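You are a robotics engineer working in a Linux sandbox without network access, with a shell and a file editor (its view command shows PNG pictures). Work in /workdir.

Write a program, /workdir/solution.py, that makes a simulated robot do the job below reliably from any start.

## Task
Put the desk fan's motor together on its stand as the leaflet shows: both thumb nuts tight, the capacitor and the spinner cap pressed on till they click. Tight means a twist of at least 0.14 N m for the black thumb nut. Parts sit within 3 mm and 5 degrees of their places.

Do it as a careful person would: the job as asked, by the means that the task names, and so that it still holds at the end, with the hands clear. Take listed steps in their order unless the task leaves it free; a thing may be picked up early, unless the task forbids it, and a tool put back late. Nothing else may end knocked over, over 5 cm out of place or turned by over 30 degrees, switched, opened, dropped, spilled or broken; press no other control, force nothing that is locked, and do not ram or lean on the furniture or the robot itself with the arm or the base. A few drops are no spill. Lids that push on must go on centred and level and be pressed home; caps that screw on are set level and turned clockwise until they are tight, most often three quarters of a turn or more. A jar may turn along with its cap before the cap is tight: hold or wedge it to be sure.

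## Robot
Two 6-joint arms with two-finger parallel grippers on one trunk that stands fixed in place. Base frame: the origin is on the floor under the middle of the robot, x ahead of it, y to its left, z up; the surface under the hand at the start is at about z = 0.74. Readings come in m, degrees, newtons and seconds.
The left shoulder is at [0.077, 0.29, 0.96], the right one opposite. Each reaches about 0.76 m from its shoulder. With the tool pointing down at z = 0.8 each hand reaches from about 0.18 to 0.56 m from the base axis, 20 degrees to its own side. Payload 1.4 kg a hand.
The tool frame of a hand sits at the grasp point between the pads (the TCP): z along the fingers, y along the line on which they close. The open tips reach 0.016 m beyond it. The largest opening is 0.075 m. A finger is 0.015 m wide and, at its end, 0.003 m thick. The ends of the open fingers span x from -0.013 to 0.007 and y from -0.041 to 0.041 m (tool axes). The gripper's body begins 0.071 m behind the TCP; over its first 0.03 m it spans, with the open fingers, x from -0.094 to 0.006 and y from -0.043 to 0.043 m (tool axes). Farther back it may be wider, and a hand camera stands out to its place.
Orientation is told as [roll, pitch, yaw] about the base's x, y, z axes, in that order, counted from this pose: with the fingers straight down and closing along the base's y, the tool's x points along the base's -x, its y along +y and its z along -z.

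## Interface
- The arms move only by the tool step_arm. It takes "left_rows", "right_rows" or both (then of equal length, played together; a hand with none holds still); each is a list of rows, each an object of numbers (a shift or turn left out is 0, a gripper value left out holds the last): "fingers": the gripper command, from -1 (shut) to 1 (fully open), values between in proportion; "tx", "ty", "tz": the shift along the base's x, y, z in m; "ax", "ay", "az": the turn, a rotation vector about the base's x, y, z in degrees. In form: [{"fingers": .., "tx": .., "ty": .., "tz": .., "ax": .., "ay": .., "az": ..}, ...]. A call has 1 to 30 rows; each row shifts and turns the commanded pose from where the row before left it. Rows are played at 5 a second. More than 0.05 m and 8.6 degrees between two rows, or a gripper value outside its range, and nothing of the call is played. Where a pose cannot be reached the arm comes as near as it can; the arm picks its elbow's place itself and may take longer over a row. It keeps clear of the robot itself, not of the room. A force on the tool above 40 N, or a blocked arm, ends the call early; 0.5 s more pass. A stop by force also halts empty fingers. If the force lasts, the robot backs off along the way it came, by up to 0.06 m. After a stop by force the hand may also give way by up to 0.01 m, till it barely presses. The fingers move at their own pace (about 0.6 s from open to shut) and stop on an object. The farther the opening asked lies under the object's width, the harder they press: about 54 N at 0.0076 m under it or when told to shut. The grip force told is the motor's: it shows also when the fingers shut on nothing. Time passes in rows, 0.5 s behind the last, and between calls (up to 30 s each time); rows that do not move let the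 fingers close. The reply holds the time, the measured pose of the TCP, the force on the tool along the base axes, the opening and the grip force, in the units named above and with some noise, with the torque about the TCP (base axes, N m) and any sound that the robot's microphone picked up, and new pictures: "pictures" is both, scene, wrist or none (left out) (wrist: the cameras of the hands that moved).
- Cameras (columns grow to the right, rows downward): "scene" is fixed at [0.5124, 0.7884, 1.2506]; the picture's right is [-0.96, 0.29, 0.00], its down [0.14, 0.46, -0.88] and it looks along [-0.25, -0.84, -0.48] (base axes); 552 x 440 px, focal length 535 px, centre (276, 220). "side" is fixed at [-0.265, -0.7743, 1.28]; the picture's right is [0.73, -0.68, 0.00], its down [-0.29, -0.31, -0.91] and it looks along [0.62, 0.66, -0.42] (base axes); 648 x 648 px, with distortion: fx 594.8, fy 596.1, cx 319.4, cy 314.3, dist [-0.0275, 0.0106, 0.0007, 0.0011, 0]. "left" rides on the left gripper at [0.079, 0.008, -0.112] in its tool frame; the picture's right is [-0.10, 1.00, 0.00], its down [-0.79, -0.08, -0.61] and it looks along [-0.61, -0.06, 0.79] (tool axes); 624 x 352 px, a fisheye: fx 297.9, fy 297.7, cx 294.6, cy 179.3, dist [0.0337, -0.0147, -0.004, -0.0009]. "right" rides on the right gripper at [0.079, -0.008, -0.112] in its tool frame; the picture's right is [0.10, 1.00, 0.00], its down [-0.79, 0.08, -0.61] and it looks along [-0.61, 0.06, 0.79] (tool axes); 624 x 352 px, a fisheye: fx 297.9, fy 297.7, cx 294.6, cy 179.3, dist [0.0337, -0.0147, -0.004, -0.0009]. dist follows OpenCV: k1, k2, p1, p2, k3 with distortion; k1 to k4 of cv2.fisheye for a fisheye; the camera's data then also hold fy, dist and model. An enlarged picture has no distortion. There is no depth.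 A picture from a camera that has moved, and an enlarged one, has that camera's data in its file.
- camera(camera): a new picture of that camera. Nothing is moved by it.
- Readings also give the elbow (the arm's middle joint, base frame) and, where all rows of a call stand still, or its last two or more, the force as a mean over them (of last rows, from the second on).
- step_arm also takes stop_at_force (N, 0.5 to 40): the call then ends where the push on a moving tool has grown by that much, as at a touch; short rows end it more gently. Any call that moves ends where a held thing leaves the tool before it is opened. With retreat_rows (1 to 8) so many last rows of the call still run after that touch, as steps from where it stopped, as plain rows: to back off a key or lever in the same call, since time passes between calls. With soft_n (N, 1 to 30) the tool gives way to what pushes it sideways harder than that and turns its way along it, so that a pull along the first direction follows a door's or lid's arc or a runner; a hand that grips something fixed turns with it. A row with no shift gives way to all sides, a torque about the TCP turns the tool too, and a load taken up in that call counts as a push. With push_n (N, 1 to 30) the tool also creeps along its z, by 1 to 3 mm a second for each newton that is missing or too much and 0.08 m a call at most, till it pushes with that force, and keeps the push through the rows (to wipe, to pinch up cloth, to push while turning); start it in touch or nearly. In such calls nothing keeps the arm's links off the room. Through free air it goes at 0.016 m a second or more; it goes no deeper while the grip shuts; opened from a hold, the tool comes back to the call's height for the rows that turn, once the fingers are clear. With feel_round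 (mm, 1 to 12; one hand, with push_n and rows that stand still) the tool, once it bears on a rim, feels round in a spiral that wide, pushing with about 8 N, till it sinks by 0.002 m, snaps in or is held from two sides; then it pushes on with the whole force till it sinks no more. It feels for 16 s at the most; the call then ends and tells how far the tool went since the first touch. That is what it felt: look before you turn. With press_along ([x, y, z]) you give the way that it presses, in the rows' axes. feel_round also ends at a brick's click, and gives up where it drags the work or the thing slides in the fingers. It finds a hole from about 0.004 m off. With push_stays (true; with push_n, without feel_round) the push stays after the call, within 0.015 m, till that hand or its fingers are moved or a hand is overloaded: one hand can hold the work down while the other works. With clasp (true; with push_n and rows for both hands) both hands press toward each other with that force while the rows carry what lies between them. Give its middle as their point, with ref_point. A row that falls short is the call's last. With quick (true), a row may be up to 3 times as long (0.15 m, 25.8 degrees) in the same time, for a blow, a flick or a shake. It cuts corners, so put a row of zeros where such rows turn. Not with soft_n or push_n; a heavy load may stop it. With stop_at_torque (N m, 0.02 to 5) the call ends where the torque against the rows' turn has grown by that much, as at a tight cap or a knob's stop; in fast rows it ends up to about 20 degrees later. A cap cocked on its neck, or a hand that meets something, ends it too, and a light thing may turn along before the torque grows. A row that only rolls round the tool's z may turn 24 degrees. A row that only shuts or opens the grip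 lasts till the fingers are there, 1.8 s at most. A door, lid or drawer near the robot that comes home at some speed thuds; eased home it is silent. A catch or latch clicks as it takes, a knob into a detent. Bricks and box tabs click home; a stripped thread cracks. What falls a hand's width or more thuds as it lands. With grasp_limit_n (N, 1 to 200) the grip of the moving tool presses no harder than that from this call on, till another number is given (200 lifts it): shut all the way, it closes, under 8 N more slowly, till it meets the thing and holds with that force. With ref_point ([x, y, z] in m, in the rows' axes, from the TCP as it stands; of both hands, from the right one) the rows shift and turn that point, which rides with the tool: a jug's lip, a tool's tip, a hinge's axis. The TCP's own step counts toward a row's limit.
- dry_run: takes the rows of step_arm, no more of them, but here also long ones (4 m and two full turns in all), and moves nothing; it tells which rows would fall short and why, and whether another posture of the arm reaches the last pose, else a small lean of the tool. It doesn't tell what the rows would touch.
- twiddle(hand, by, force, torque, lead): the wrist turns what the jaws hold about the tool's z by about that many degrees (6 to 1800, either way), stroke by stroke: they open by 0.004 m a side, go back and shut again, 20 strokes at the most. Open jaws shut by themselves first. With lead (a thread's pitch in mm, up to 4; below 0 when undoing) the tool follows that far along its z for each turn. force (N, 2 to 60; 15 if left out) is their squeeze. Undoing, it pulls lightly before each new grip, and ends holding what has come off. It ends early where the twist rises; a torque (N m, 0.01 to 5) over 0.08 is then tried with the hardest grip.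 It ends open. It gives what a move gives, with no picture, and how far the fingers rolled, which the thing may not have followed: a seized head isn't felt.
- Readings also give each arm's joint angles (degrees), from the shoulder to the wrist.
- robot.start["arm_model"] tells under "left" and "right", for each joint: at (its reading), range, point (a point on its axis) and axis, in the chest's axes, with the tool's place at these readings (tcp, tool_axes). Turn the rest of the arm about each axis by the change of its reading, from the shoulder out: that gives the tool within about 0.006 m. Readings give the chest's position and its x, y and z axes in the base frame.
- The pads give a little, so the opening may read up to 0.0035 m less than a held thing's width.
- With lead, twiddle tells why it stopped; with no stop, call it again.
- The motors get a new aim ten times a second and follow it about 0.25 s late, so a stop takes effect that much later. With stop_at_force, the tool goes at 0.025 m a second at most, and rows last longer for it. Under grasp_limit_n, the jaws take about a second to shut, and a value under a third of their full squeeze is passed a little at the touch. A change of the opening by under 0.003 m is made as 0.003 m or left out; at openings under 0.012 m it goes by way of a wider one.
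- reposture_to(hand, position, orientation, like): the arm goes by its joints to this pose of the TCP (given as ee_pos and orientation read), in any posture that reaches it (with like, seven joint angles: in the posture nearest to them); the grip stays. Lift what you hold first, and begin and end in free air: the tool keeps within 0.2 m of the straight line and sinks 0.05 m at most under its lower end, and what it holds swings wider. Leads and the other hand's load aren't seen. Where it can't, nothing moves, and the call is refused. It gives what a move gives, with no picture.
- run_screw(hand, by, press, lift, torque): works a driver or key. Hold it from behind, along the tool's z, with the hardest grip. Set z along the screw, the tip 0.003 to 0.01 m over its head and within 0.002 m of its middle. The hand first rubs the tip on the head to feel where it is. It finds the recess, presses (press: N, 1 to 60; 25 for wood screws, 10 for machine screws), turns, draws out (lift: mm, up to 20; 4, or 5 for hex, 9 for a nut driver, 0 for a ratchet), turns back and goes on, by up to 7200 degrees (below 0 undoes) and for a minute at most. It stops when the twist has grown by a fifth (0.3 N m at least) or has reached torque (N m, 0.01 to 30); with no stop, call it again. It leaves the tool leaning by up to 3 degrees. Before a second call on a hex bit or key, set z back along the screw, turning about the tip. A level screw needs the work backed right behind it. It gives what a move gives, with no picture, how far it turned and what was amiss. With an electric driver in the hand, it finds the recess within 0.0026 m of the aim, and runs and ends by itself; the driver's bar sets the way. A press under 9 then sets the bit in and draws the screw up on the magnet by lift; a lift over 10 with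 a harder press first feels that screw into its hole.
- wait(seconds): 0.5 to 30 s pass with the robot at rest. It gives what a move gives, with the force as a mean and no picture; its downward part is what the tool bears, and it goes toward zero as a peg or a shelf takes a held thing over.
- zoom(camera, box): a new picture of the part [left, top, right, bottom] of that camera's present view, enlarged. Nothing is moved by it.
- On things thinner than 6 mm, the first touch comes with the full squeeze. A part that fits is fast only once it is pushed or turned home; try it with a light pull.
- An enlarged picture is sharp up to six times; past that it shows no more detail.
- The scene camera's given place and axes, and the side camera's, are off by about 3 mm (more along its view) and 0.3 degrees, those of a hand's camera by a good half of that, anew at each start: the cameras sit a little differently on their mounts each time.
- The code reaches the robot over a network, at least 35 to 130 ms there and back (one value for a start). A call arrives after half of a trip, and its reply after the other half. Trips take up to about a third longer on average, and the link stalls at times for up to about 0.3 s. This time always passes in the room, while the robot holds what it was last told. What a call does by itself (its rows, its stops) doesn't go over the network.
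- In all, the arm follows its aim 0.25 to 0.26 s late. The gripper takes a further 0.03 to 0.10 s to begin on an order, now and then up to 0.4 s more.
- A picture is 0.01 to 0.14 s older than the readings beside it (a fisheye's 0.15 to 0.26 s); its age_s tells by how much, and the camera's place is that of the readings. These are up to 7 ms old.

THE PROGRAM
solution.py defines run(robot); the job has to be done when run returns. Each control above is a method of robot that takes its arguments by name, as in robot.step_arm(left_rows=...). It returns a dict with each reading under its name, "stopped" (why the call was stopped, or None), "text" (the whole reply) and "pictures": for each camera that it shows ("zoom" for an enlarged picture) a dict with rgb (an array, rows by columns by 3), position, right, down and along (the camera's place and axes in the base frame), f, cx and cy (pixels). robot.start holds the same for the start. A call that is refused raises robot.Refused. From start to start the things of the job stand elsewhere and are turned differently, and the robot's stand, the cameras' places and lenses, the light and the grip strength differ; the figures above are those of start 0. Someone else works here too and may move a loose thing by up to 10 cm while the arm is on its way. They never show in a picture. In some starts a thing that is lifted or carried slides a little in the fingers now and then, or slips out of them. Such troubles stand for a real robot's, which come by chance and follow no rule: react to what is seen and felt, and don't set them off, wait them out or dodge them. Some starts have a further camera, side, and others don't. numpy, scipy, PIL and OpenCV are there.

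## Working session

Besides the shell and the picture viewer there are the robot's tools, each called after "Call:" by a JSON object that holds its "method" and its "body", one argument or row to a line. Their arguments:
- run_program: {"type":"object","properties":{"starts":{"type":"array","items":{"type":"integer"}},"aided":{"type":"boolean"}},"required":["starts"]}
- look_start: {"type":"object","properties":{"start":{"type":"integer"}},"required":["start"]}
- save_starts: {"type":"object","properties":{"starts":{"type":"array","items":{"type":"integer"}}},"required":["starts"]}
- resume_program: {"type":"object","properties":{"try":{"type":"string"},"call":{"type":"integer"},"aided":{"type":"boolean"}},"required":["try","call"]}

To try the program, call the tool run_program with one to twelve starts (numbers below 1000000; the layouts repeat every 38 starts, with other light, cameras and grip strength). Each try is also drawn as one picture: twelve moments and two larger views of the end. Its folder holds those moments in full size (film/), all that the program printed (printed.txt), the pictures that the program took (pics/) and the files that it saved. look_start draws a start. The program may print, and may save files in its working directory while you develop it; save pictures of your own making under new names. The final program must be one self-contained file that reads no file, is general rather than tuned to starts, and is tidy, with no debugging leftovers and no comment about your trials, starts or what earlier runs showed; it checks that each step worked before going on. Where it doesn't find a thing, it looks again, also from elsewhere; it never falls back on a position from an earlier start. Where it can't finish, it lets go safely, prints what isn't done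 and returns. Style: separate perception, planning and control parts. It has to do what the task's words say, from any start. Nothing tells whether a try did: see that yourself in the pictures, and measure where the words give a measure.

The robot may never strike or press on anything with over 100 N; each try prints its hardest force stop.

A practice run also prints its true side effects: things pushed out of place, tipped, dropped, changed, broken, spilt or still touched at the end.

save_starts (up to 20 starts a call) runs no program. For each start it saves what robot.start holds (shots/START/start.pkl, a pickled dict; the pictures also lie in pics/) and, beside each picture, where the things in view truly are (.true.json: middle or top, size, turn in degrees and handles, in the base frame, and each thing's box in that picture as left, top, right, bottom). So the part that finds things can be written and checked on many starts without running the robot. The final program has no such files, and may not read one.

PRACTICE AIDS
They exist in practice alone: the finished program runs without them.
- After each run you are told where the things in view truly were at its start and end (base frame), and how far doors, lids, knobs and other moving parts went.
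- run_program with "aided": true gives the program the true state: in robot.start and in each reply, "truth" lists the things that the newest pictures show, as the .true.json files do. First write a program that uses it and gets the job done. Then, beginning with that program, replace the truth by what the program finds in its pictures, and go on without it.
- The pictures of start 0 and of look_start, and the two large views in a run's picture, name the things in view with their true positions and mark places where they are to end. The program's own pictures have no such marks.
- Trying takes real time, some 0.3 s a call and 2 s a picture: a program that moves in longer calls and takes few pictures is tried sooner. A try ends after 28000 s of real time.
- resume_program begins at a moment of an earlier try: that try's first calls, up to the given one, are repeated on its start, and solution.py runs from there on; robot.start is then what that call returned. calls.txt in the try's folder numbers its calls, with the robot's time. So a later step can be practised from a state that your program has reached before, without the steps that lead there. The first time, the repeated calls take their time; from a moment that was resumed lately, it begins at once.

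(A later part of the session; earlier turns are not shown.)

```bash
cd /workdir && cat src/70_job.py src/35_world.py
```

```text
# ======================================================================================
# The job
# ======================================================================================

class Search:
    """Finds things with the hand cameras and makes out how they lie."""

    def __init__(self, crew, eyes):
        self.crew, self.eyes, self.world = crew, eyes, eyes.world

    def everywhere(self, first):
        """Points all over the workplace, the nearest to the first one first."""
        xs, ys = (np.linspace(low + 0.07, high - 0.07, count) for (low, high), count in zip(self.world.workplace.T, (2, 5)))
        return sorted((np.array((x, y, TABLE)) for x in xs for y in ys), key=lambda point: np.linalg.norm(point - first))

    def sweep(self, things, points, distance):
        """Looks for the missing ones of these things toward each point, and from nearer wherever one may be."""
        queue, tried, sights = [(None, point) for point in points], [], []
        while queue and any(thing.missing for thing in things):
            sought, point = queue.pop(0)
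            if sought is None or sought.missing:
                del sights[:-1]
                hand = self.crew.gaze(point, 0.75 * distance if sought else distance, sights)
                for thing, hint in self.eyes.scan(hand, things) if hand else []:
                    if len(tried) < 3 * len(things) and all(np.linalg.norm(hint - other) > 0.03 for other in tried):
                        tried.append(hint)
                        queue.insert(len(tried) + 1, (thing, hint))

    def survey(self):
        """Finds the stand, the boards and all the parts."""
        world = self.world
        for hand in world.hands:
            self.eyes.scan(hand, world.landmarks)
        self.sweep(world.landmarks, self.everywhere(world.workplace.mean(0).tolist() + [TABLE]), 0.36)
        if any(thing.missing for thing in world.landmarks):
            raise Setback("the stand or a board is not to be found")
        world.mark_out()
        for part in world.parts:
            part.missing = True
        for board in world.boards[::-1]:
            parts = [part for part in world.parts if (part.kind.widths[0] > 30 * MM) == (board.kind is LARGE_BOARD)]
            self.sweep(parts, [board.centre + (x, 0, 0) for x in (0.06, -0.06)], 0.3)
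        self.sweep(world.parts, self.everywhere(world.boards[0].centre), 0.28)
        missing = [part.kind.name for part in world.parts if part.missing]
        if missing:
            raise Setback("not to be found: " + ", ".join(missing))
        rotor, = world.of_kind(ROTOR)
        if tilt_of(rotor.pose) < 10:
            world.fixtures.append((SOCKET, pose((*rotor.pose[:2, 3], BOARD_TOP))))
        world.keep_out = []

    def find(self, thing):
        """Looks for a missing thing, first where it was last."""
        last = np.r_[thing.centre[:2], TABLE]
        self.sweep([thing], [last, last] + self.everywhere(last), 0.28)
        if thing.missing:
            raise Setback(f"the {thing.kind.name} is not to be found")

    def inspect(self, thing):
        """Looks at a part from near by, till a view bears out the one before and its top is told from its foot."""
        sights, top_known = [], thing.kind is not CAPACITOR
        for _ in range(6):
            if thing.missing:
                self.find(thing)
            axis = thing.pose[:3, 2]
            hand = self.crew.gaze(thing.centre, 0.2, sights, *(([axis, -axis], None) if top_known else ([], axis)))
            if hand is None:
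                break
            agreed, picture = self.eyes.review(hand, thing)
            if thing.kind is CAPACITOR:
                top_known = not thing.missing and (self.eyes.read_label(picture, thing) or (agreed and top_known))
            self.eyes.scan(hand, [thing])
            if agreed and top_known:
                return self.world.rest_flat(thing)
        raise Setback(f"the {thing.kind.name} cannot be made out")

    def confirm(self, hand, thing):
        """Measures a part on the stand, from where the hand is or else from elsewhere; tells whether it showed."""
        sights = []
        while hand:
            self.eyes.watch_stand(hand)
            if self.eyes.measure(hand, thing):
                return True
            hand = len(sights) < 2 and self.crew.gaze(thing.centre, 0.2, sights)
        return False


class Step:
    """A step of the leaflet: the part, how it goes on, how far short of its seat it is brought, and its guide."""

    def __init__(self, kind, way=Seating, short=0, guide=None, seat=0):
        self.kind, self.way, self.short, self.guide, self.seat = kind, way, short * MM, guide, kind.seats[seat]


STEPS = (Step(BUSH), Step(STATOR), Step(ROTOR), Step(COLLAR, short=6, guide=ROTOR), Step(SHELL, guide=ROTOR),
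         Step(NUT, short=5), Step(NUT, short=5, seat=1), Step(CAPACITOR, Clipping), Step(BLADE, guide=ROTOR),
         Step(CAP, Snapping, short=4, guide=BLADE))


class Job:
    def __init__(self, robot):
        self.world = World(robot.start)
        self.eyes, self.planner = Eyes(robot, self.world), Planner(self.world)
        self.crew = Crew(robot, self.planner)
        self.search = Search(self.crew, self.eyes)
        self.troubles, self.trouble = (Setback, robot.Refused, np.linalg.LinAlgError), None
        for hand in self.world.hands:
            self.eyes.calibrate(self.eyes.adopt(hand, robot.start["pictures"][hand.side]))

    # ---- handling

    def take(self, hand, thing, grasp, newtons):
        """Closes the fingers on a thing, after a last look from just over it."""
        arm, hold = self.crew.use(hand), inverse(thing.pose) @ grasp.pose
        arm.travel(drawn_out(grasp.pose, APPROACH), grasp.opening)
        for _ in range(3):
            before = thing.pose @ hold
            if self.eyes.measure(hand, thing) is False:
                thing.missing = thing is self.world.stand
                raise Setback(f"the {thing.kind.name} is not where it was")
            self.world.rest_flat(thing)
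            change = twist_between(before, thing.pose @ hold)
            if np.linalg.norm(change[:3]) < 4 * MM and np.linalg.norm(change[3:]) < np.radians(3):
                break
            arm.glide(drawn_out(thing.pose @ hold, APPROACH))
        arm.glide(drawn_out(thing.pose @ hold, 0.6 * APPROACH))
        arm.glide(thing.pose @ hold, 6 * MM)
        arm.settle(thing.pose @ hold, 0.8 * MM)
        arm.shut(newtons)
        if not grasp.width - 5 * MM < hand.gap < grasp.width + 2.5 * MM:
            raise Setback(f"the fingers have missed the {thing.kind.name}")
        pad, across = carry(hand.pose, PAD), hand.pose[:3, 1]
        T = turned_about(thing.pose, pad, swing(thing.pose[:3, :3] @ hold[:3, 1], across))
        T = shifted(T, across * ((pad - carry(T, thing.kind.middle * UP)) @ across))
        self.world.place(thing, hand, T, doubt_of((1.0 * MM, 0.5 * MM, 0.8 * MM), (1.5, 2.5), 1.5, hand.pose[:3, :3]))
        hand.load, hand.width = thing, grasp.width
        return arm

    def let_go(self, arm, opening):
        """Opens the fingers on a load that is borne by something else."""
        thing = arm.hand.load
        arm.relax()
        T = thing.pose
        arm.open(opening)
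        arm.hand.load = None
        if thing is self.world.stand:
            self.world.place_flat(thing, T, 2 * MM, 1.5)
        else:
            self.world.place(thing, ROOM, T, doubt_of(2 * MM, 5))

    def put_down(self, arm, *ways):
        """Sets the part in the hand down on a free spot, in the first of these ways that is in reach."""
        hand, thing = arm.hand, arm.hand.load
        for how in (*ways, "as it is"):
            goal = self.planner.set_down(hand, thing, how)
            release = goal and self.planner.release(hand, hand.width, goal)
            if release:
                break
        else:
            raise Setback(f"there is no place for the {thing.kind.name}")
        self.crew.use(hand).travel(raised(release.pose, APPROACH))
        self.eyes.scan(hand)
        arm.glide(raised(release.pose, 6 * MM), 6 * MM)
        arm.glide(raised(release.pose, -MM), 3 * MM, push=0.7)
        self.let_go(arm, release.opening)
        arm.rise()
        if how == "on its foot":
            thing.local = turned_about(thing.pose, thing.centre, swing(thing.pose[:3, 2], UP))

    def fetch(self, thing, step):
        """Takes a part up in such a way that it can go on, if need be after setting it down anew; gives the arm."""
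        purposes = ["seat", "on its foot", "seat at a slant", "on its side"]
        for _ in range(5):
            move = self.planner.next_move(thing, step.seat, step.short, purposes)
            if move is None:
                break
            hand, grasp, purpose = move
            arm = self.take(hand, thing, grasp, 50)
            arm.rise()
            self.eyes.watch_load(hand)
            if purpose in LEANS:
                return arm
            self.put_down(arm, purpose, "on its foot")
            self.search.inspect(thing)
            if purpose == "on its foot":
                purposes = ["seat", "seat at a slant", "on its foot", "on its side"]
        raise Setback(f"there is no way to grip the {thing.kind.name}")

    def insert(self, arm, step):
        """Puts the part in the hand on, lets go and looks whether it sits."""
        world, hand, thing = self.world, arm.hand, arm.hand.load
        release = self.planner.release(hand, hand.width, self.planner.seat(thing, step.seat, 54, step.short))
        if release is None:
            raise Unsure(f"the {thing.kind.name} cannot go on as it is held")
        placed = raised(inverse(world.stand.pose) @ release.place, -step.short)
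        guide = step.guide and world.of_kind(step.guide)[0]
        if not step.way(self.crew.use(hand), self.eyes, placed, step.short, guide).run():
            raise Unsure(f"the {thing.kind.name} does not go on")
        self.let_go(arm, release.opening)
        rest = raised(placed, Screwing.START * (thing.kind is NUT))
        world.place(thing, world.stand, world.stand.pose @ rest, doubt_of((0.7 * MM, 0.7 * MM, 1.5 * MM), 1.5))
        arm.rise()
        if not (self.search.confirm(hand, thing) and world.sits(thing, step.seat)):
            raise Setback(f"the {thing.kind.name} does not sit right")

    def screw(self, nut, seat):
        strokes = [(*self.planner.stroke(hand, nut, seat, Screwing.OPENING), hand) for hand in self.world.hands]
        _, first, degrees, hand = min(strokes, key=lambda stroke: stroke[0] + 2 * (self.crew.arm_of(stroke[3]) in self.crew.parked))
        if first is None:
            raise Setback("the thumb nut is out of reach")
        arm = self.crew.use(hand)
        tight = Screwing(arm, self.eyes, nut, seat, first, degrees).run()
        arm.rise()
        self.world.loosen(nut, doubt_of(0.5 * MM, 0.5))
        if not (tight and self.search.confirm(hand, nut) and (nut.local - seat)[2, 3] < 1.5 * MM):
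            raise Setback("the thumb nut is not tight")

    # ---- steps

    def slide_stand(self):
        """Slides the stand to where both hands can work on it, unless it stands there."""
        stand = self.world.stand
        for _ in range(2):
            goal = self.planner.sites()
            plans = [(self.planner.transfer(hand, stand, goal), hand) for hand in self.world.hands if goal]
            plans = [(*plan, hand) for plan, hand in plans if plan]
            if not plans:
                return
            _, grasp, release, hand = min(plans, key=lambda plan: plan[0])
            arm = self.take(hand, stand, grasp, 200)
            try:
                arm.haul(release.pose)
            finally:
                self.let_go(arm, grasp.opening)
            arm.rise()
            self.eyes.watch_stand(hand)

    def mount(self, thing, step):
        """Does what is left of a step."""
        world, arm = self.world, self.crew.arm_of(thing.parent)
        if arm is None:
            self.search.inspect(thing)
            if world.sits(thing, step.seat):
                world.place(thing, world.stand, thing.pose, doubt_of(0.5 * MM, 1))
            else:
                arm = self.fetch(thing, step)
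        if arm:
            self.insert(arm, step)
        if thing.kind is NUT:
            self.screw(thing, step.seat)
        thing.fitted = True

    def recover(self):
        """After a setback: frees the hands, puts down what cannot stay in them and finds the stand if it has moved."""
        for arm in self.crew.arms:
            hand, load = arm.hand, arm.hand.load
            if load and hand.gap < hand.width - 5 * MM:
                hand.load = None
                self.world.place(load, ROOM, raised(load.pose, TABLE - lowest(load.shape, load.pose)), doubt_of(0.03, 20))
                load.missing = True
            if arm.gripping and not hand.load:
                arm.relax()
                arm.open(arm.opening)
            if arm not in self.crew.parked:
                arm.rise(0)
            if hand.load and isinstance(self.trouble, Unsure):
                self.put_down(arm, "on its foot", "on its side")
        if self.world.stand.found and self.world.stand.missing:
            self.search.find(self.world.stand)

    def persist(self, tries, action, *arguments):
        """Tells whether the action has worked out within so many tries."""
        for _ in range(tries):
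            try:
                if self.trouble:
                    self.recover()
                self.trouble = None
                action(*arguments)
                return True
            except self.troubles as trouble:
                self.trouble = trouble
                print("Setback:", trouble)
        return False

    def withdraw(self):
        for arm in self.crew.arms:
            if arm.hand.load:
                self.put_down(arm, "on its foot", "on its side")
        for arm in self.crew.arms:
            self.crew.park(arm)

    def run(self):
        if self.persist(3, self.search.survey):
            self.persist(3, self.slide_stand)
            for thing, step in zip(self.world.parts, STEPS):
                if not self.persist(10, self.mount, thing, step):
                    break
        self.persist(3, self.withdraw)
        left = [part.kind.name for part in self.world.parts if not part.fitted]
        print("Not done: " + ", ".join(left) if left else "The motor is put together.")


def run(robot):
    Job(robot).run()
# ======================================================================================
# What is believed of the room
# ======================================================================================

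KINDS = (STAND, SMALL_BOARD, LARGE_BOARD, BUSH, STATOR, ROTOR, COLLAR, SHELL, NUT, NUT, CAPACITOR, BLADE, CAP)
STATES = 2 * 28 + 6 * len(KINDS)


class Room:
    pose = np.eye(4)

    def slopes(self, point):
        return np.zeros((6, STATES))


ROOM = Room()


def read_pose(readings, side):
    rotation = Rotation.from_euler("xyz", readings[side + "_orientation"], degrees=True).as_matrix()
    return pose(readings[side + "_ee_pos"], rotation @ TOOL_DOWN)


class Hand:
    """An arm's joint readings (q), its opening, its camera's place on it and what it holds."""

    def __init__(self, side, start, states):
        self.side, self.states = side, states
        self.chain = Chain(start["arm_model"][side], np.array(start["chest position"]))
        self.model = TrueArm(self.chain)
        self.base = self.chain.points[0]
        self.lens = Picture(start["pictures"][side])
        self.told_mount = inverse(read_pose(start, side)) @ self.lens.pose
        self.mount = self.told_mount
        self.q, self.gap = self.chain.solve(read_pose(start, side)), start[side + "_finger_gap"]
        self.q_when_seen = self.q
        self.load, self.width = None, 0.0

    @property
    def pose(self):
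        return self.model.forward(self.q)

    def bodies(self):
        T = self.pose
        return [(hand_shape(self.gap), T), (CAMERA_BODY, T)]

    def slopes(self, point):
        out = np.zeros((6, STATES))
        out[:, self.states] = self.model.slopes(self.q, point)
        return out

    def correct(self, step):
        self.model.errors += step[self.states]


class Thing:
    """A thing of the job. Its pose is kept in the frame of its parent: the room, the stand or a hand.

    While it is missing, that pose is where it was last known to be.
    """

    def __init__(self, kind, states):
        self.kind, self.shape, self.states = kind, kind.shape, states
        self.parent, self.local = ROOM, None
        self.missing, self.fitted = True, False

    @property
    def found(self):
        return self.local is not None

    @property
    def pose(self):
        return self.parent.pose @ self.local

    @property
    def centre(self):
        return carry(self.pose, self.kind.middle)

    def slopes(self, point):
        out = self.parent.slopes(point)
        out[:, self.states] = lever(point - self.pose[:3, 3]) @ both(self.parent.pose[:3, :3])
        return out

    def correct(self, step):
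        if self.found:
            self.local = nudged(self.local, step[self.states])


class World:
    """A Kalman filter over the errors of both arms and the poses of the things."""

    def __init__(self, start):
        self.hands = [Hand(side, start, slice(28 * k, 28 * k + 28)) for k, side in enumerate(("left", "right"))]
        self.things = [Thing(kind, slice(56 + 6 * k, 62 + 6 * k)) for k, kind in enumerate(KINDS)]
        self.landmarks, self.parts = self.things[:3], self.things[3:]
        self.stand, *self.boards = self.landmarks
        self.workplace = np.array([(0.25, -0.55), (0.68, 0.5)])
        self.keep_out, self.fixtures = [(UNKNOWN_TABLE, np.eye(4))], [(ROBOT_SHELF, np.eye(4))]
        self.covariance = np.diag(np.r_[np.tile(self.hands[0].model.doubt, 2), np.zeros(STATES - 56)] ** 2)

    def of_kind(self, kind):
        return [thing for thing in self.things if thing.kind is kind]

    def loose_parts(self, *left_out):
        return [part for part in self.parts if part.found and part.parent is ROOM and part not in left_out]

    def mark_out(self):
        """Sets the workplace round the boards. Behind them stand the leaflet and things that are not part of the job."""
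        small, large = (board.centre for board in self.boards)
        self.workplace = np.array([(small[0] - 0.195, large[1] - 0.22), (small[0] + 0.18, small[1] + 0.12)])
        behind = max(carry(thing.pose, thing.shape.hull)[:, 0].max() for thing in self.landmarks)
        self.fixtures[1:] = [(LEAFLET, pose((behind + 8 * MM, small[1], 0))), (CLOTH, pose(small * (1, 1, 0)))]

    def bodies(self, *left_out):
        return [(thing.shape, thing.pose) for thing in self.things if thing.found and thing not in left_out]

    def around(self, thing, T):
        """The other things as they would stand if this one were at T."""
        return [(other.shape, T @ other.local if other.parent is thing else other.pose)
                for other in self.things if other.found and not other.missing and other is not thing]

    def place(self, thing, parent, T, doubt):
        """Starts afresh with the thing at T on its parent; doubt is a covariance in the room's axes."""
        thing.parent, thing.local, thing.missing = parent, inverse(parent.pose) @ T, False
        self.covariance[thing.states, :] = self.covariance[:, thing.states] = 0
        self.loosen(thing, doubt)

    def place_flat(self, thing, T, shift, spin):
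        """Starts afresh with a thing that stands on the table."""
        flat = pose((*T[:2, 3], TABLE), yawed(heading(T[:3, 0])))
        self.place(thing, ROOM, flat, doubt_of((shift, shift, 0.3 * MM), 0.05, spin))

    def sits(self, thing, seat):
        """Whether a part is on its seat, or a nut on the thread over it."""
        T, nut = inverse(self.stand.pose) @ thing.pose, thing.kind is NUT
        x, y, z = carry(T, thing.kind.middle) - carry(seat, thing.kind.middle)
        tilt = min(tilt_of(T), 180 - tilt_of(T)) if thing.kind.two_way else tilt_of(T)
        return np.hypot(x, y) < 2.8 * MM and -3 * MM < z < (8 if nut else 2) * MM and tilt < (10 if nut else 4.5)

    def loosen(self, thing, doubt, pivot=None):
        """Allows for a shift of the thing and a turn about the pivot, or else about its middle."""
        slopes = both(thing.parent.pose[:3, :3].T) @ lever(thing.pose[:3, 3] - (thing.centre if pivot is None else pivot))
        self.covariance[thing.states, thing.states] += slopes @ doubt @ slopes.T

    def rest_flat(self, thing):
        """Takes in that a thing stands flat on the table or on a board, if it looks so."""
        T = thing.pose
        flat = turned_about(T, thing.centre, swing(T[:3, 2], UP * np.sign(T[2, 2])))
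        drop = min((level - lowest(thing.shape, flat) for level in (TABLE, BOARD_TOP)), key=abs)
        if thing.kind is not ROTOR and abs(drop) < 3 * MM and abs(T[2, 2]) > np.cos(np.radians(2.5)):
            self.observe(thing, ROOM, raised(flat, drop), np.linalg.inv(doubt_of((1, 1, 0.3 * MM), 0.25, 1000)))

    def _slopes(self, thing, observer):
        point = thing.pose[:3, 3]
        return thing.slopes(point) - observer.slopes(point)

    def doubt(self, thing, observer):
        """Covariance of the thing's pose as it would show to the observer."""
        slopes = self._slopes(thing, observer)
        return slopes @ self.covariance @ slopes.T

    def forget_play(self, hand):
        """The farther an arm has moved since its last picture, the less is known of the play in it."""
        kept = np.exp(-0.03 - np.abs(hand.q - hand.q_when_seen).sum() / np.radians(50))
        play = np.arange(STATES)[hand.states][TrueArm.PLAY]
        hand.model.errors[TrueArm.PLAY] *= kept
        self.covariance[play, :] *= kept
        self.covariance[:, play] *= kept
        self.covariance[play, play] += (1 - kept ** 2) * TrueArm.PLAY_SIZE ** 2
        hand.q_when_seen = hand.q

    def observe(self, thing, observer, T, information):
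        """Takes in that the thing shows at T from where the observer is believed to be."""
        seen, axes = inverse(observer.pose) @ T, observer.pose[:3, :3]
        done = np.zeros(STATES)
        for _ in range(3):
            turned = both(observer.pose[:3, :3] @ axes.T)
            weight, slopes = turned @ information @ turned.T, self._slopes(thing, observer)
            shared = self.covariance @ slopes.T
            gain = shared @ np.linalg.solve(weight @ slopes @ shared + np.eye(6), weight)
            step = gain @ (twist_between(thing.pose, observer.pose @ seen) + slopes @ done) - done
            for item in self.hands + self.things:
                item.correct(step)
            done += step
        self.covariance -= gain @ shared.T
        self.covariance = (self.covariance + self.covariance.T) / 2
```

```bash
cd /workdir && cat src/40_eyes.py src/25_find.py
```

```text
# ======================================================================================
# Measuring things with the hand cameras
# ======================================================================================

GOOD_FIT = 0.5
GOOD_SIGHTING = 0.27


class Setback(Exception):
    """A step has not worked out and has to be begun anew."""


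class Unsure(Setback):
    """The part in the hand has to be put down and taken anew."""


def sober(fit, thing, eye):
    """The information in a fit, less what small faults of the shape and the lens take from it."""
    shape, T = thing.shape, fit.pose
    centre = carry(T, shape.centre)
    distance = np.linalg.norm(centre - eye)
    depth = distance * (0.001 + 0.08 * MM / shape.radius)
    floor = doubt_of((0.1 * MM, 0.1 * MM, depth), 0.06 + np.degrees(0.08 * MM / shape.radius),
                     frame=swing(UP, centre - eye))
    if thing.kind.fold == 0:
        floor += doubt_of(0, 0, 90, T[:3, :3])
    floor = lever(T[:3, 3] - centre) @ floor @ lever(T[:3, 3] - centre).T
    return np.linalg.solve(np.eye(6) + fit.information @ floor, fit.information)


def reach_of(shape, T, doubt):
    """How far the shape's edges may lie from where they are expected."""
    moves = [lever(corner - T[:3, 3])[:3] for corner in carry(T, shape.hull[::max(1, len(shape.hull) // 12)])]
    return 2.5 * np.sqrt(max(np.linalg.eigvalsh(move @ doubt @ move.T)[-1] for move in moves))


def attitudes(kind):
    """Rotations that stand for the ways in which a loose thing may lie: flat on a level, and leaning on something."""
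    def spun(rotation, step):
        return [yawed(a) @ rotation for a in range(0, 180 if kind.two_way or kind.fold else 360, step)]

    def leaning(degrees, count):
        return [about(yawed(a)[0], degrees) for a in np.linspace(0, 360, count, endpoint=False)]

    lying = [way for side in kind.sides for way in spun(side, 15)]
    if kind.fold == 0:
        upright, tilted = [np.eye(3)], leaning(22, 8) + leaning(45, 10) + leaning(68, 12)
        if not kind.two_way:
            upright, tilted = upright + leaning(180, 1), tilted + leaning(115, 12) + leaning(155, 8)
        return upright + lying, tilted
    upright = [yawed(a) for a in np.arange(0, 360 / kind.fold, 10)]
    if kind.tumbles:
        faces = [about((0, 1, 0), a) for a in (25, -25, 65, 115)]
        faces += [about((1, 0, 0), a) @ face for a in (18, -18) for face in (np.eye(3), kind.sides[0])]
        faces += [about((1, 0, 0), a) @ kind.sides[0] for a in (38, -38)]
        return upright + lying, [way for face in faces for way in spun(face, 15)]
    return upright, [lean @ way for way in upright for lean in leaning(11, 5) if kind.seats]


def mismatch(kind, A, B):
    """How far apart two poses of a kind are, as far as its outline tells: its middle in metres, and degrees."""
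    ways = np.concatenate([kind.alike, kind.alike @ kind.flip]) if kind is CAPACITOR else kind.alike
    axes = slice(0, 3) if kind.fold else slice(2, 3)
    cosine = np.einsum("kij,ij->kj", (A @ ways)[:, :3, axes], B[:3, axes]).min(1).max()
    return np.linalg.norm(carry(A, kind.middle) - carry(B, kind.middle)), np.degrees(np.arccos(min(cosine, 1)))


class Eyes:
    def __init__(self, robot, world):
        self.robot, self.world = robot, world
        self.random = np.random.default_rng(0)

    def adopt(self, hand, data):
        picture = Picture(data)
        picture.hand = hand
        hand.q = hand.chain.solve(picture.pose @ inverse(hand.told_mount))
        self.world.forget_play(hand)
        return self.aligned(picture)

    def aligned(self, picture):
        """Puts the picture's camera where it is now believed to be."""
        picture.pose = picture.hand.pose @ picture.hand.mount
        picture.blockers = [body for hand in self.world.hands for body in hand.bodies()[:1 + (hand is not picture.hand)]]
        return picture

    def wide(self, hand):
        return self.adopt(hand, self.robot.camera(camera=hand.side)["pictures"][hand.side])

    def zoom(self, hand, points, margin):
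        """An enlarged picture of these points and the margin (m) around them; None if they are out of view."""
        lens = hand.lens
        lens.pose = hand.pose @ hand.mount
        pixels = lens.project(points)
        margin *= lens.pixels_per_metre(np.mean(points, axis=0))
        low, high = np.maximum(pixels.min(0) - margin, 0), np.minimum(pixels.max(0) + margin, lens.size)
        if np.any(high - low < 8):
            return None
        half = np.minimum(np.maximum((high - low) / 2, 52), lens.size / 2)
        middle = np.clip((low + high) / 2, half, lens.size - half)
        corners = [int(round(value)) for value in np.r_[middle - half, middle + half]]
        return self.adopt(hand, self.robot.zoom(camera=hand.side, box=corners)["pictures"]["zoom"])

    def close_up(self, hand, thing):
        doubt = self.world.doubt(thing, hand)
        margin = reach_of(thing.shape, thing.pose, doubt) + 3 * MM
        return self.zoom(hand, carry(thing.pose, thing.shape.hull), margin)

    def match(self, picture, thing):
        """The best fit of a thing near where it is expected."""
        self.aligned(picture)
        shape, T, others = thing.shape, thing.pose, self.world.around(thing, thing.pose)
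        doubt = self.world.doubt(thing, picture.hand)
        reach = reach_of(shape, T, doubt)
        belief = T, np.linalg.inv(4 * doubt + doubt_of(0.5 * MM, 0.5))
        starts = [T]
        if reach > 4 * MM:
            twists = self.random.multivariate_normal(np.zeros(6), doubt, int(min(reach / MM, 30)))
            guesses = [T] + [nudged(T, twist) for twist in twists]
            starts += slide_outlines(picture, shape, guesses, reach, others, 3, max(0.5 * MM, shape.radius / 100))
        fits = [fit_edges([picture], shape, start, min(reach + 0.5 * MM, 4 * MM), belief, others) for start in starts]
        return max(fits, key=lambda fit: fit.score)

    def accept(self, picture, thing, fit):
        self.world.observe(thing, picture.hand, fit.pose, sober(fit, thing, picture.eye))

    def measure(self, hand, thing, picture=None):
        """Looks at a thing where it is expected and takes in what shows.

        Tells whether it was there; None if too little of it can be seen from here."""
        picture = picture or self.close_up(hand, thing)
        others = self.world.around(thing, thing.pose)
        if picture is None or Outline(self.aligned(picture), thing.shape, thing.pose, others).share < 0.12:
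            return None
        fit = self.match(picture, thing)
        if fit.score >= GOOD_FIT and fit.share >= 0.12:
            self.accept(picture, thing, fit)
            return True
        return False

    def watch_stand(self, hand):
        """Measures the stand, which may have been nudged."""
        stand = self.world.stand
        for shift, spin in ((0.3 * MM, 0.15), (5 * MM, 4)):
            self.world.loosen(stand, doubt_of((shift, shift, 0), 0, spin))
            if self.measure(hand, stand) is not False:
                return
        stand.missing = True
        raise Setback("the stand is not where it was")

    def watch_load(self, hand):
        """Measures the part in a hand, which may have slid or turned between the pads."""
        if hand.gap < hand.width - 5 * MM:
            raise Setback("it has slipped out of the fingers")
        for shift, degrees in ((0.6 * MM, 1.5), (4 * MM, 12)):
            doubt = doubt_of((shift, 0.1 * MM, shift), (0.3, degrees), 0.3, hand.pose[:3, :3])
            self.world.loosen(hand.load, doubt, carry(hand.pose, PAD))
            if self.measure(hand, hand.load):
                return
        raise Unsure("it has shifted in the fingers")

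    def calibrate(self, picture):
        """Finds the camera's true place on the hand from the open fingers in a wide picture."""
        hand = picture.hand
        picture.blockers = []
        belief = hand.pose, np.linalg.inv(doubt_of(2 * MM, 0.15))
        fit = fit_edges([picture], hand_shape(hand.gap), hand.pose, 5 * MM, belief)
        if fit.score > GOOD_FIT:
            hand.mount = inverse(fit.pose) @ picture.pose
        return fit

    def identify(self, picture, thing, guess, reach):
        """The best fit of a thing that lies any way up, with its middle within reach of where the guess has it."""
        self.aligned(picture)
        shape, middle, others = thing.shape, thing.kind.middle, self.world.around(thing, guess)
        centre, grain = carry(guess, middle), max(0.5 * MM, shape.radius / 60)
        best, most = Fit(guess), 0.0
        for rotations, give, favour in zip(attitudes(thing.kind), (1.0, 12.0), (1.06, 1.0)):
            guesses = [pose(centre - rotation @ middle, rotation) for rotation in rotations]
            starts = slide_outlines(picture, shape, guesses, reach, others, 5, grain) if guesses else []
            firmness = np.linalg.inv(doubt_of(5 * MM, give if thing.kind.seats else 3.0, 20))
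            for T in starts + [guess] * (give == 1.0 or tilt_of(guess) > 3):
                up = min(rotations, key=lambda way: -way[2] @ T[2, :3])[2]
                belief = pose(T[:3, 3], T[:3, :3] @ swing(up, T[2, :3])) if give == 1.0 else T, firmness
                others = self.world.around(thing, T)
                fit = fit_edges([picture], shape, T, max(2 * MM, shape.radius / 8), belief, others)
                merit = favour * Outline(picture, shape, fit.pose, others, 5000).explained() if fit.score else 0.0
                if merit > most:
                    best, most = fit, merit
        return best

    def take_up(self, picture, thing, fit):
        """Starts the belief of a thing afresh from a fit."""
        if thing.kind.seats:
            self.world.place(thing, ROOM, fit.pose, doubt_of(30 * MM, 20))
        else:
            self.world.place_flat(thing, fit.pose, 0.1, 20)
        self.accept(picture, thing, fit)

    def discover(self, colours, thing):
        """Looks for a missing thing by its colours, and then for its edges; gives the points that remain in doubt."""
        world, kind, wide = self.world, thing.kind, self.aligned(colours.picture)
        known = [(part.shape, part.pose) for part in world.parts if not part.missing and part.parent is not thing]
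        evidence = colours.evidence(kind, known + ([(STAND_TOP, world.stand.pose)] if kind.seats else []))
        doubtful = []
        for score, guess in colours.sightings(evidence, kind, world.workplace):
            if score < GOOD_SIGHTING:
                break
            centre = carry(guess, kind.middle)
            doubtful.append(centre)
            if kind.seats and np.linalg.norm(centre - wide.eye) > 0.42:
                continue
            margin = 14 * MM + 0.6 * kind.shape.radius * bool(kind.sides)
            close = wide if thing in world.boards else self.zoom(wide.hand, carry(guess, kind.shape.hull), margin)
            fit = self.identify(close, thing, guess, 8 * MM + kind.shape.radius / 8) if close else Fit(guess)
            height = lowest(kind.shape, fit.pose) - TABLE
            if (fit.score > GOOD_FIT + 0.05 and fit.share > 0.5 and (not kind.seats or -15 * MM < height < 30 * MM)
                    and colours.bears_out(evidence, kind, fit.pose)):
                self.take_up(close, thing, fit)
                return []
        return doubtful

    def scan(self, hand, wanted=()):
        """Takes a wide picture, in which it measures the landmarks and looks for the wanted things.

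        Gives each thing that is still missing with the points at which it may be."""
        picture = self.wide(hand)
        for landmark in self.world.landmarks:
            if not landmark.missing:
                self.measure(hand, landmark, picture)
        wanted = sorted((thing for thing in wanted if thing.missing), key=lambda t: (t is not self.world.stand, -t.shape.radius))
        colours = Colours(self.aligned(picture)) if wanted else None
        return [(thing, point) for thing in wanted for point in self.discover(colours, thing)]

    def review(self, hand, thing):
        """Makes out afresh how a part lies. Tells whether that bears out what was believed, and gives the picture."""
        picture = self.zoom(hand, [thing.centre], 1.15 * thing.shape.radius + 10 * MM)
        fit = self.identify(picture, thing, thing.pose, 8 * MM) if picture else Fit(thing.pose)
        if fit.score < GOOD_FIT or fit.share < 0.3:
            thing.missing = True
            return False, picture
        distance, degrees = mismatch(thing.kind, fit.pose, thing.pose)
        self.world.loosen(thing, doubt_of(1 * MM, 2))
        if distance < 12 * MM and degrees < 8 and self.measure(hand, thing, picture):
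            return True, picture
        self.take_up(picture, thing, fit)
        return False, picture

    def read_label(self, picture, capacitor):
        """Takes the capacitor's printed face for its top; tells whether that face or the one opposite was in view."""
        top, bottom = (lettering(self.aligned(picture), capacitor.pose @ way) for way in (np.eye(4), CAPACITOR.flip))
        if (top is not None and top < 0.09) or (bottom is not None and bottom > 0.09):
            capacitor.local = capacitor.local @ CAPACITOR.flip
        return top is not None or bottom is not None
# Colours: log(R / G), log(B / G) and the log of G against the table's; first the means, then the spreads.
PALETTE = {
    "wood": (0.16, -0.29, -0.08, 0.05, 0.05, 0.17), "dark wood": (0.30, -0.31, -0.60, 0.05, 0.07, 0.22),
    "pale blue": (-0.17, 0.11, -0.12, 0.04, 0.04, 0.22), "blue": (-0.35, 0.18, -0.38, 0.07, 0.05, 0.20),
    "teal": (-0.82, -0.04, -0.15, 0.20, 0.06, 0.30), "yellow": (0.13, -1.00, -0.10, 0.07, 0.28, 0.30),
    "bronze": (0.42, -0.72, -0.70, 0.12, 0.20, 0.45), "red": (0.85, -0.02, -1.10, 0.25, 0.08, 0.40),
    "rust": (0.82, -0.20, -0.90, 0.10, 0.05, 0.25), "black": (0.00, 0.02, -1.20, 0.08, 0.12, 0.40),
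    "grey": (0.01, -0.01, -0.38, 0.06, 0.08, 0.18), "white": (0.04, -0.07, 0.02, 0.04, 0.06, 0.24)}
GROUNDS = ("wood", "dark wood", "pale blue", "blue")


def colours_in(rgb):
    """For each colour of the palette: how likely each pixel is to have it."""
    red, green, blue = cv2.split(np.log(cv2.GaussianBlur(rgb.astype(np.float32), (0, 0), 0.7) + 8))
    wooden = (np.abs(red - green - 0.15) < 0.1) & (np.abs(blue - green + 0.3) < 0.12)
    light = np.percentile(green[wooden] if wooden.mean() > 0.01 else green, 85)
    features = np.dstack([red - green, blue - green, green - light])
    odds = {name: (1 + np.sum(((features - np.float32(row[:3])) / np.float32(row[3:])) ** 2, 2) / 8) ** -5.5
            / float(np.prod(row[3:])) for name, row in PALETTE.items()}
    total = sum(odds.values()) + 0.05
    return {name: value / total for name, value in odds.items()}


def silhouette(size, shape, flatten):
    """A mask of the shape; flatten takes its points to pixels."""
    mask = np.zeros(size[::-1], np.uint8)
    for solid in shape.solids:
        corners = np.clip(flatten(solid.corners), -2000, 2000)
        cv2.fillConvexPoly(mask, cv2.convexHull(np.round(corners * 8).astype(np.int32)), 1, shift=3)
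    return mask


def contrast_weights(mask, width):
    """Weights that give the mean in the mask less the mean in a band round it."""
    band = cv2.dilate(mask, cv2.getStructuringElement(cv2.MORPH_ELLIPSE, (2 * width + 1,) * 2)) - mask
    return np.float32(mask / max(mask.sum(), 1) - band / max(band.sum(), 1))


class Colours:
    """What the colours of a wide picture say."""

    def __init__(self, picture):
        self.picture, self.shares = picture, colours_in(picture.rgb)
        grid = np.stack(np.meshgrid(*[np.arange(2, count, 4) for count in picture.size]), -1)
        hands = picture.hidden(picture.at_height(grid.reshape(-1, 2), TABLE))
        self.hands = cv2.resize(np.float32(hands.reshape(grid.shape[:2])), picture.size) > 0.2

    def mask(self, shape, T):
        return silhouette(self.picture.size, shape, lambda points: self.picture.project(carry(T, points)))

    def evidence(self, kind, others=()):
        """For each pixel: 1 for the kind's colours, 0 for the ground and a little for all else."""
        unsure = 0.15 if kind.seats else 0.45
        own = sum(self.shares[name] for name in kind.colours)
        ground = sum(self.shares[name] for name in GROUNDS if name not in kind.colours)
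        taken = self.hands | np.any([self.mask(*body) for body in others], axis=0)
        return np.float32(np.where(taken, unsure, own + unsure * (1 - own - ground)))

    def agreement(self, evidence, shape, T):
        """Up to 1: how well the evidence fills the shape's silhouette and stops at it."""
        return float(np.sum(evidence * contrast_weights(self.mask(shape, T), 4)))

    def bears_out(self, evidence, kind, T):
        """Whether the colours at a fit are those of the kind. The stator is told from the shell by its windings."""
        wound = np.mean(self.shares["bronze"][self.mask(kind.shape, T) > 0]) > 0.08
        return self.agreement(evidence, kind.shape, T) > 0.19 and kind is not (SHELL if wound else STATOR)

    def sightings(self, evidence, kind, region, count=3):
        """Upright poses in the region (its lowest and highest x and y) at which the kind may be; the best first."""
        shape = kind.shape
        span = np.linalg.norm(shape.corners[:, :2], axis=1)
        foot = BOARD_TOP if kind.seats else TABLE
        cell = max(1.5 * MM, span.max() / 20)
        half, yaws = int(span.max() / cell) + 4, np.arange(0, 360 / kind.fold, 6) if kind.fold else [0]
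        grid = np.stack(np.meshgrid(*[np.arange(low - half * cell, high + half * cell, cell) for low, high in region.T]), -1)
        level = foot + shape.corners[span > 0.8 * span.max(), 2].mean()
        pixels = self.picture.project(np.c_[grid.reshape(-1, 2), np.full(grid.size // 2, level)])
        seen = cv2.remap(evidence, np.float32(pixels.reshape(grid.shape)), None, cv2.INTER_LINEAR,
                         borderValue=float(evidence[self.hands].mean()))
        masks = [silhouette((2 * half + 1,) * 2, shape, lambda points: (points @ yawed(yaw).T)[:, :2] / cell + half)
                 for yaw in yaws]
        scores = np.array([cv2.matchTemplate(seen, contrast_weights(mask, 3), cv2.TM_CCORR) for mask in masks])
        best, found = scores.max(0), []
        best[best < cv2.dilate(best, np.ones((3, 3), np.uint8))] = -1
        best[[0, -1]] = best[:, [0, -1]] = -1
        for _ in range(count):
            v, u = np.unravel_index(best.argmax(), best.shape)
            found.append((float(best[v, u]), pose((*grid[v + half, u + half], foot), yawed(yaws[scores[:, v, u].argmax()]))))
            cv2.circle(best, (int(u), int(v)), half, -1.0, -1)
        return found


def lettering(picture, T):
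    """How much of the capacitor's top face is dark with print; None if that face doesn't show well."""
    points = carry(T, np.array(list(itertools.product(np.arange(-4, 4.1, 0.5), np.arange(-14, 14.1, 0.25), [25]))) * MM)
    pixels = picture.project(points)
    shown = picture.contains(pixels) & ~picture.hidden(points)
    if T[:3, 2] @ unit(picture.eye - points.mean(0)) < 0.3 or shown.mean() < 0.5:
        return None
    u, v = np.round(pixels[shown]).astype(int).T
    red = picture.rgb[v, u, 0]
    return float(np.mean(red < 0.72 * np.percentile(red, 75)))
```

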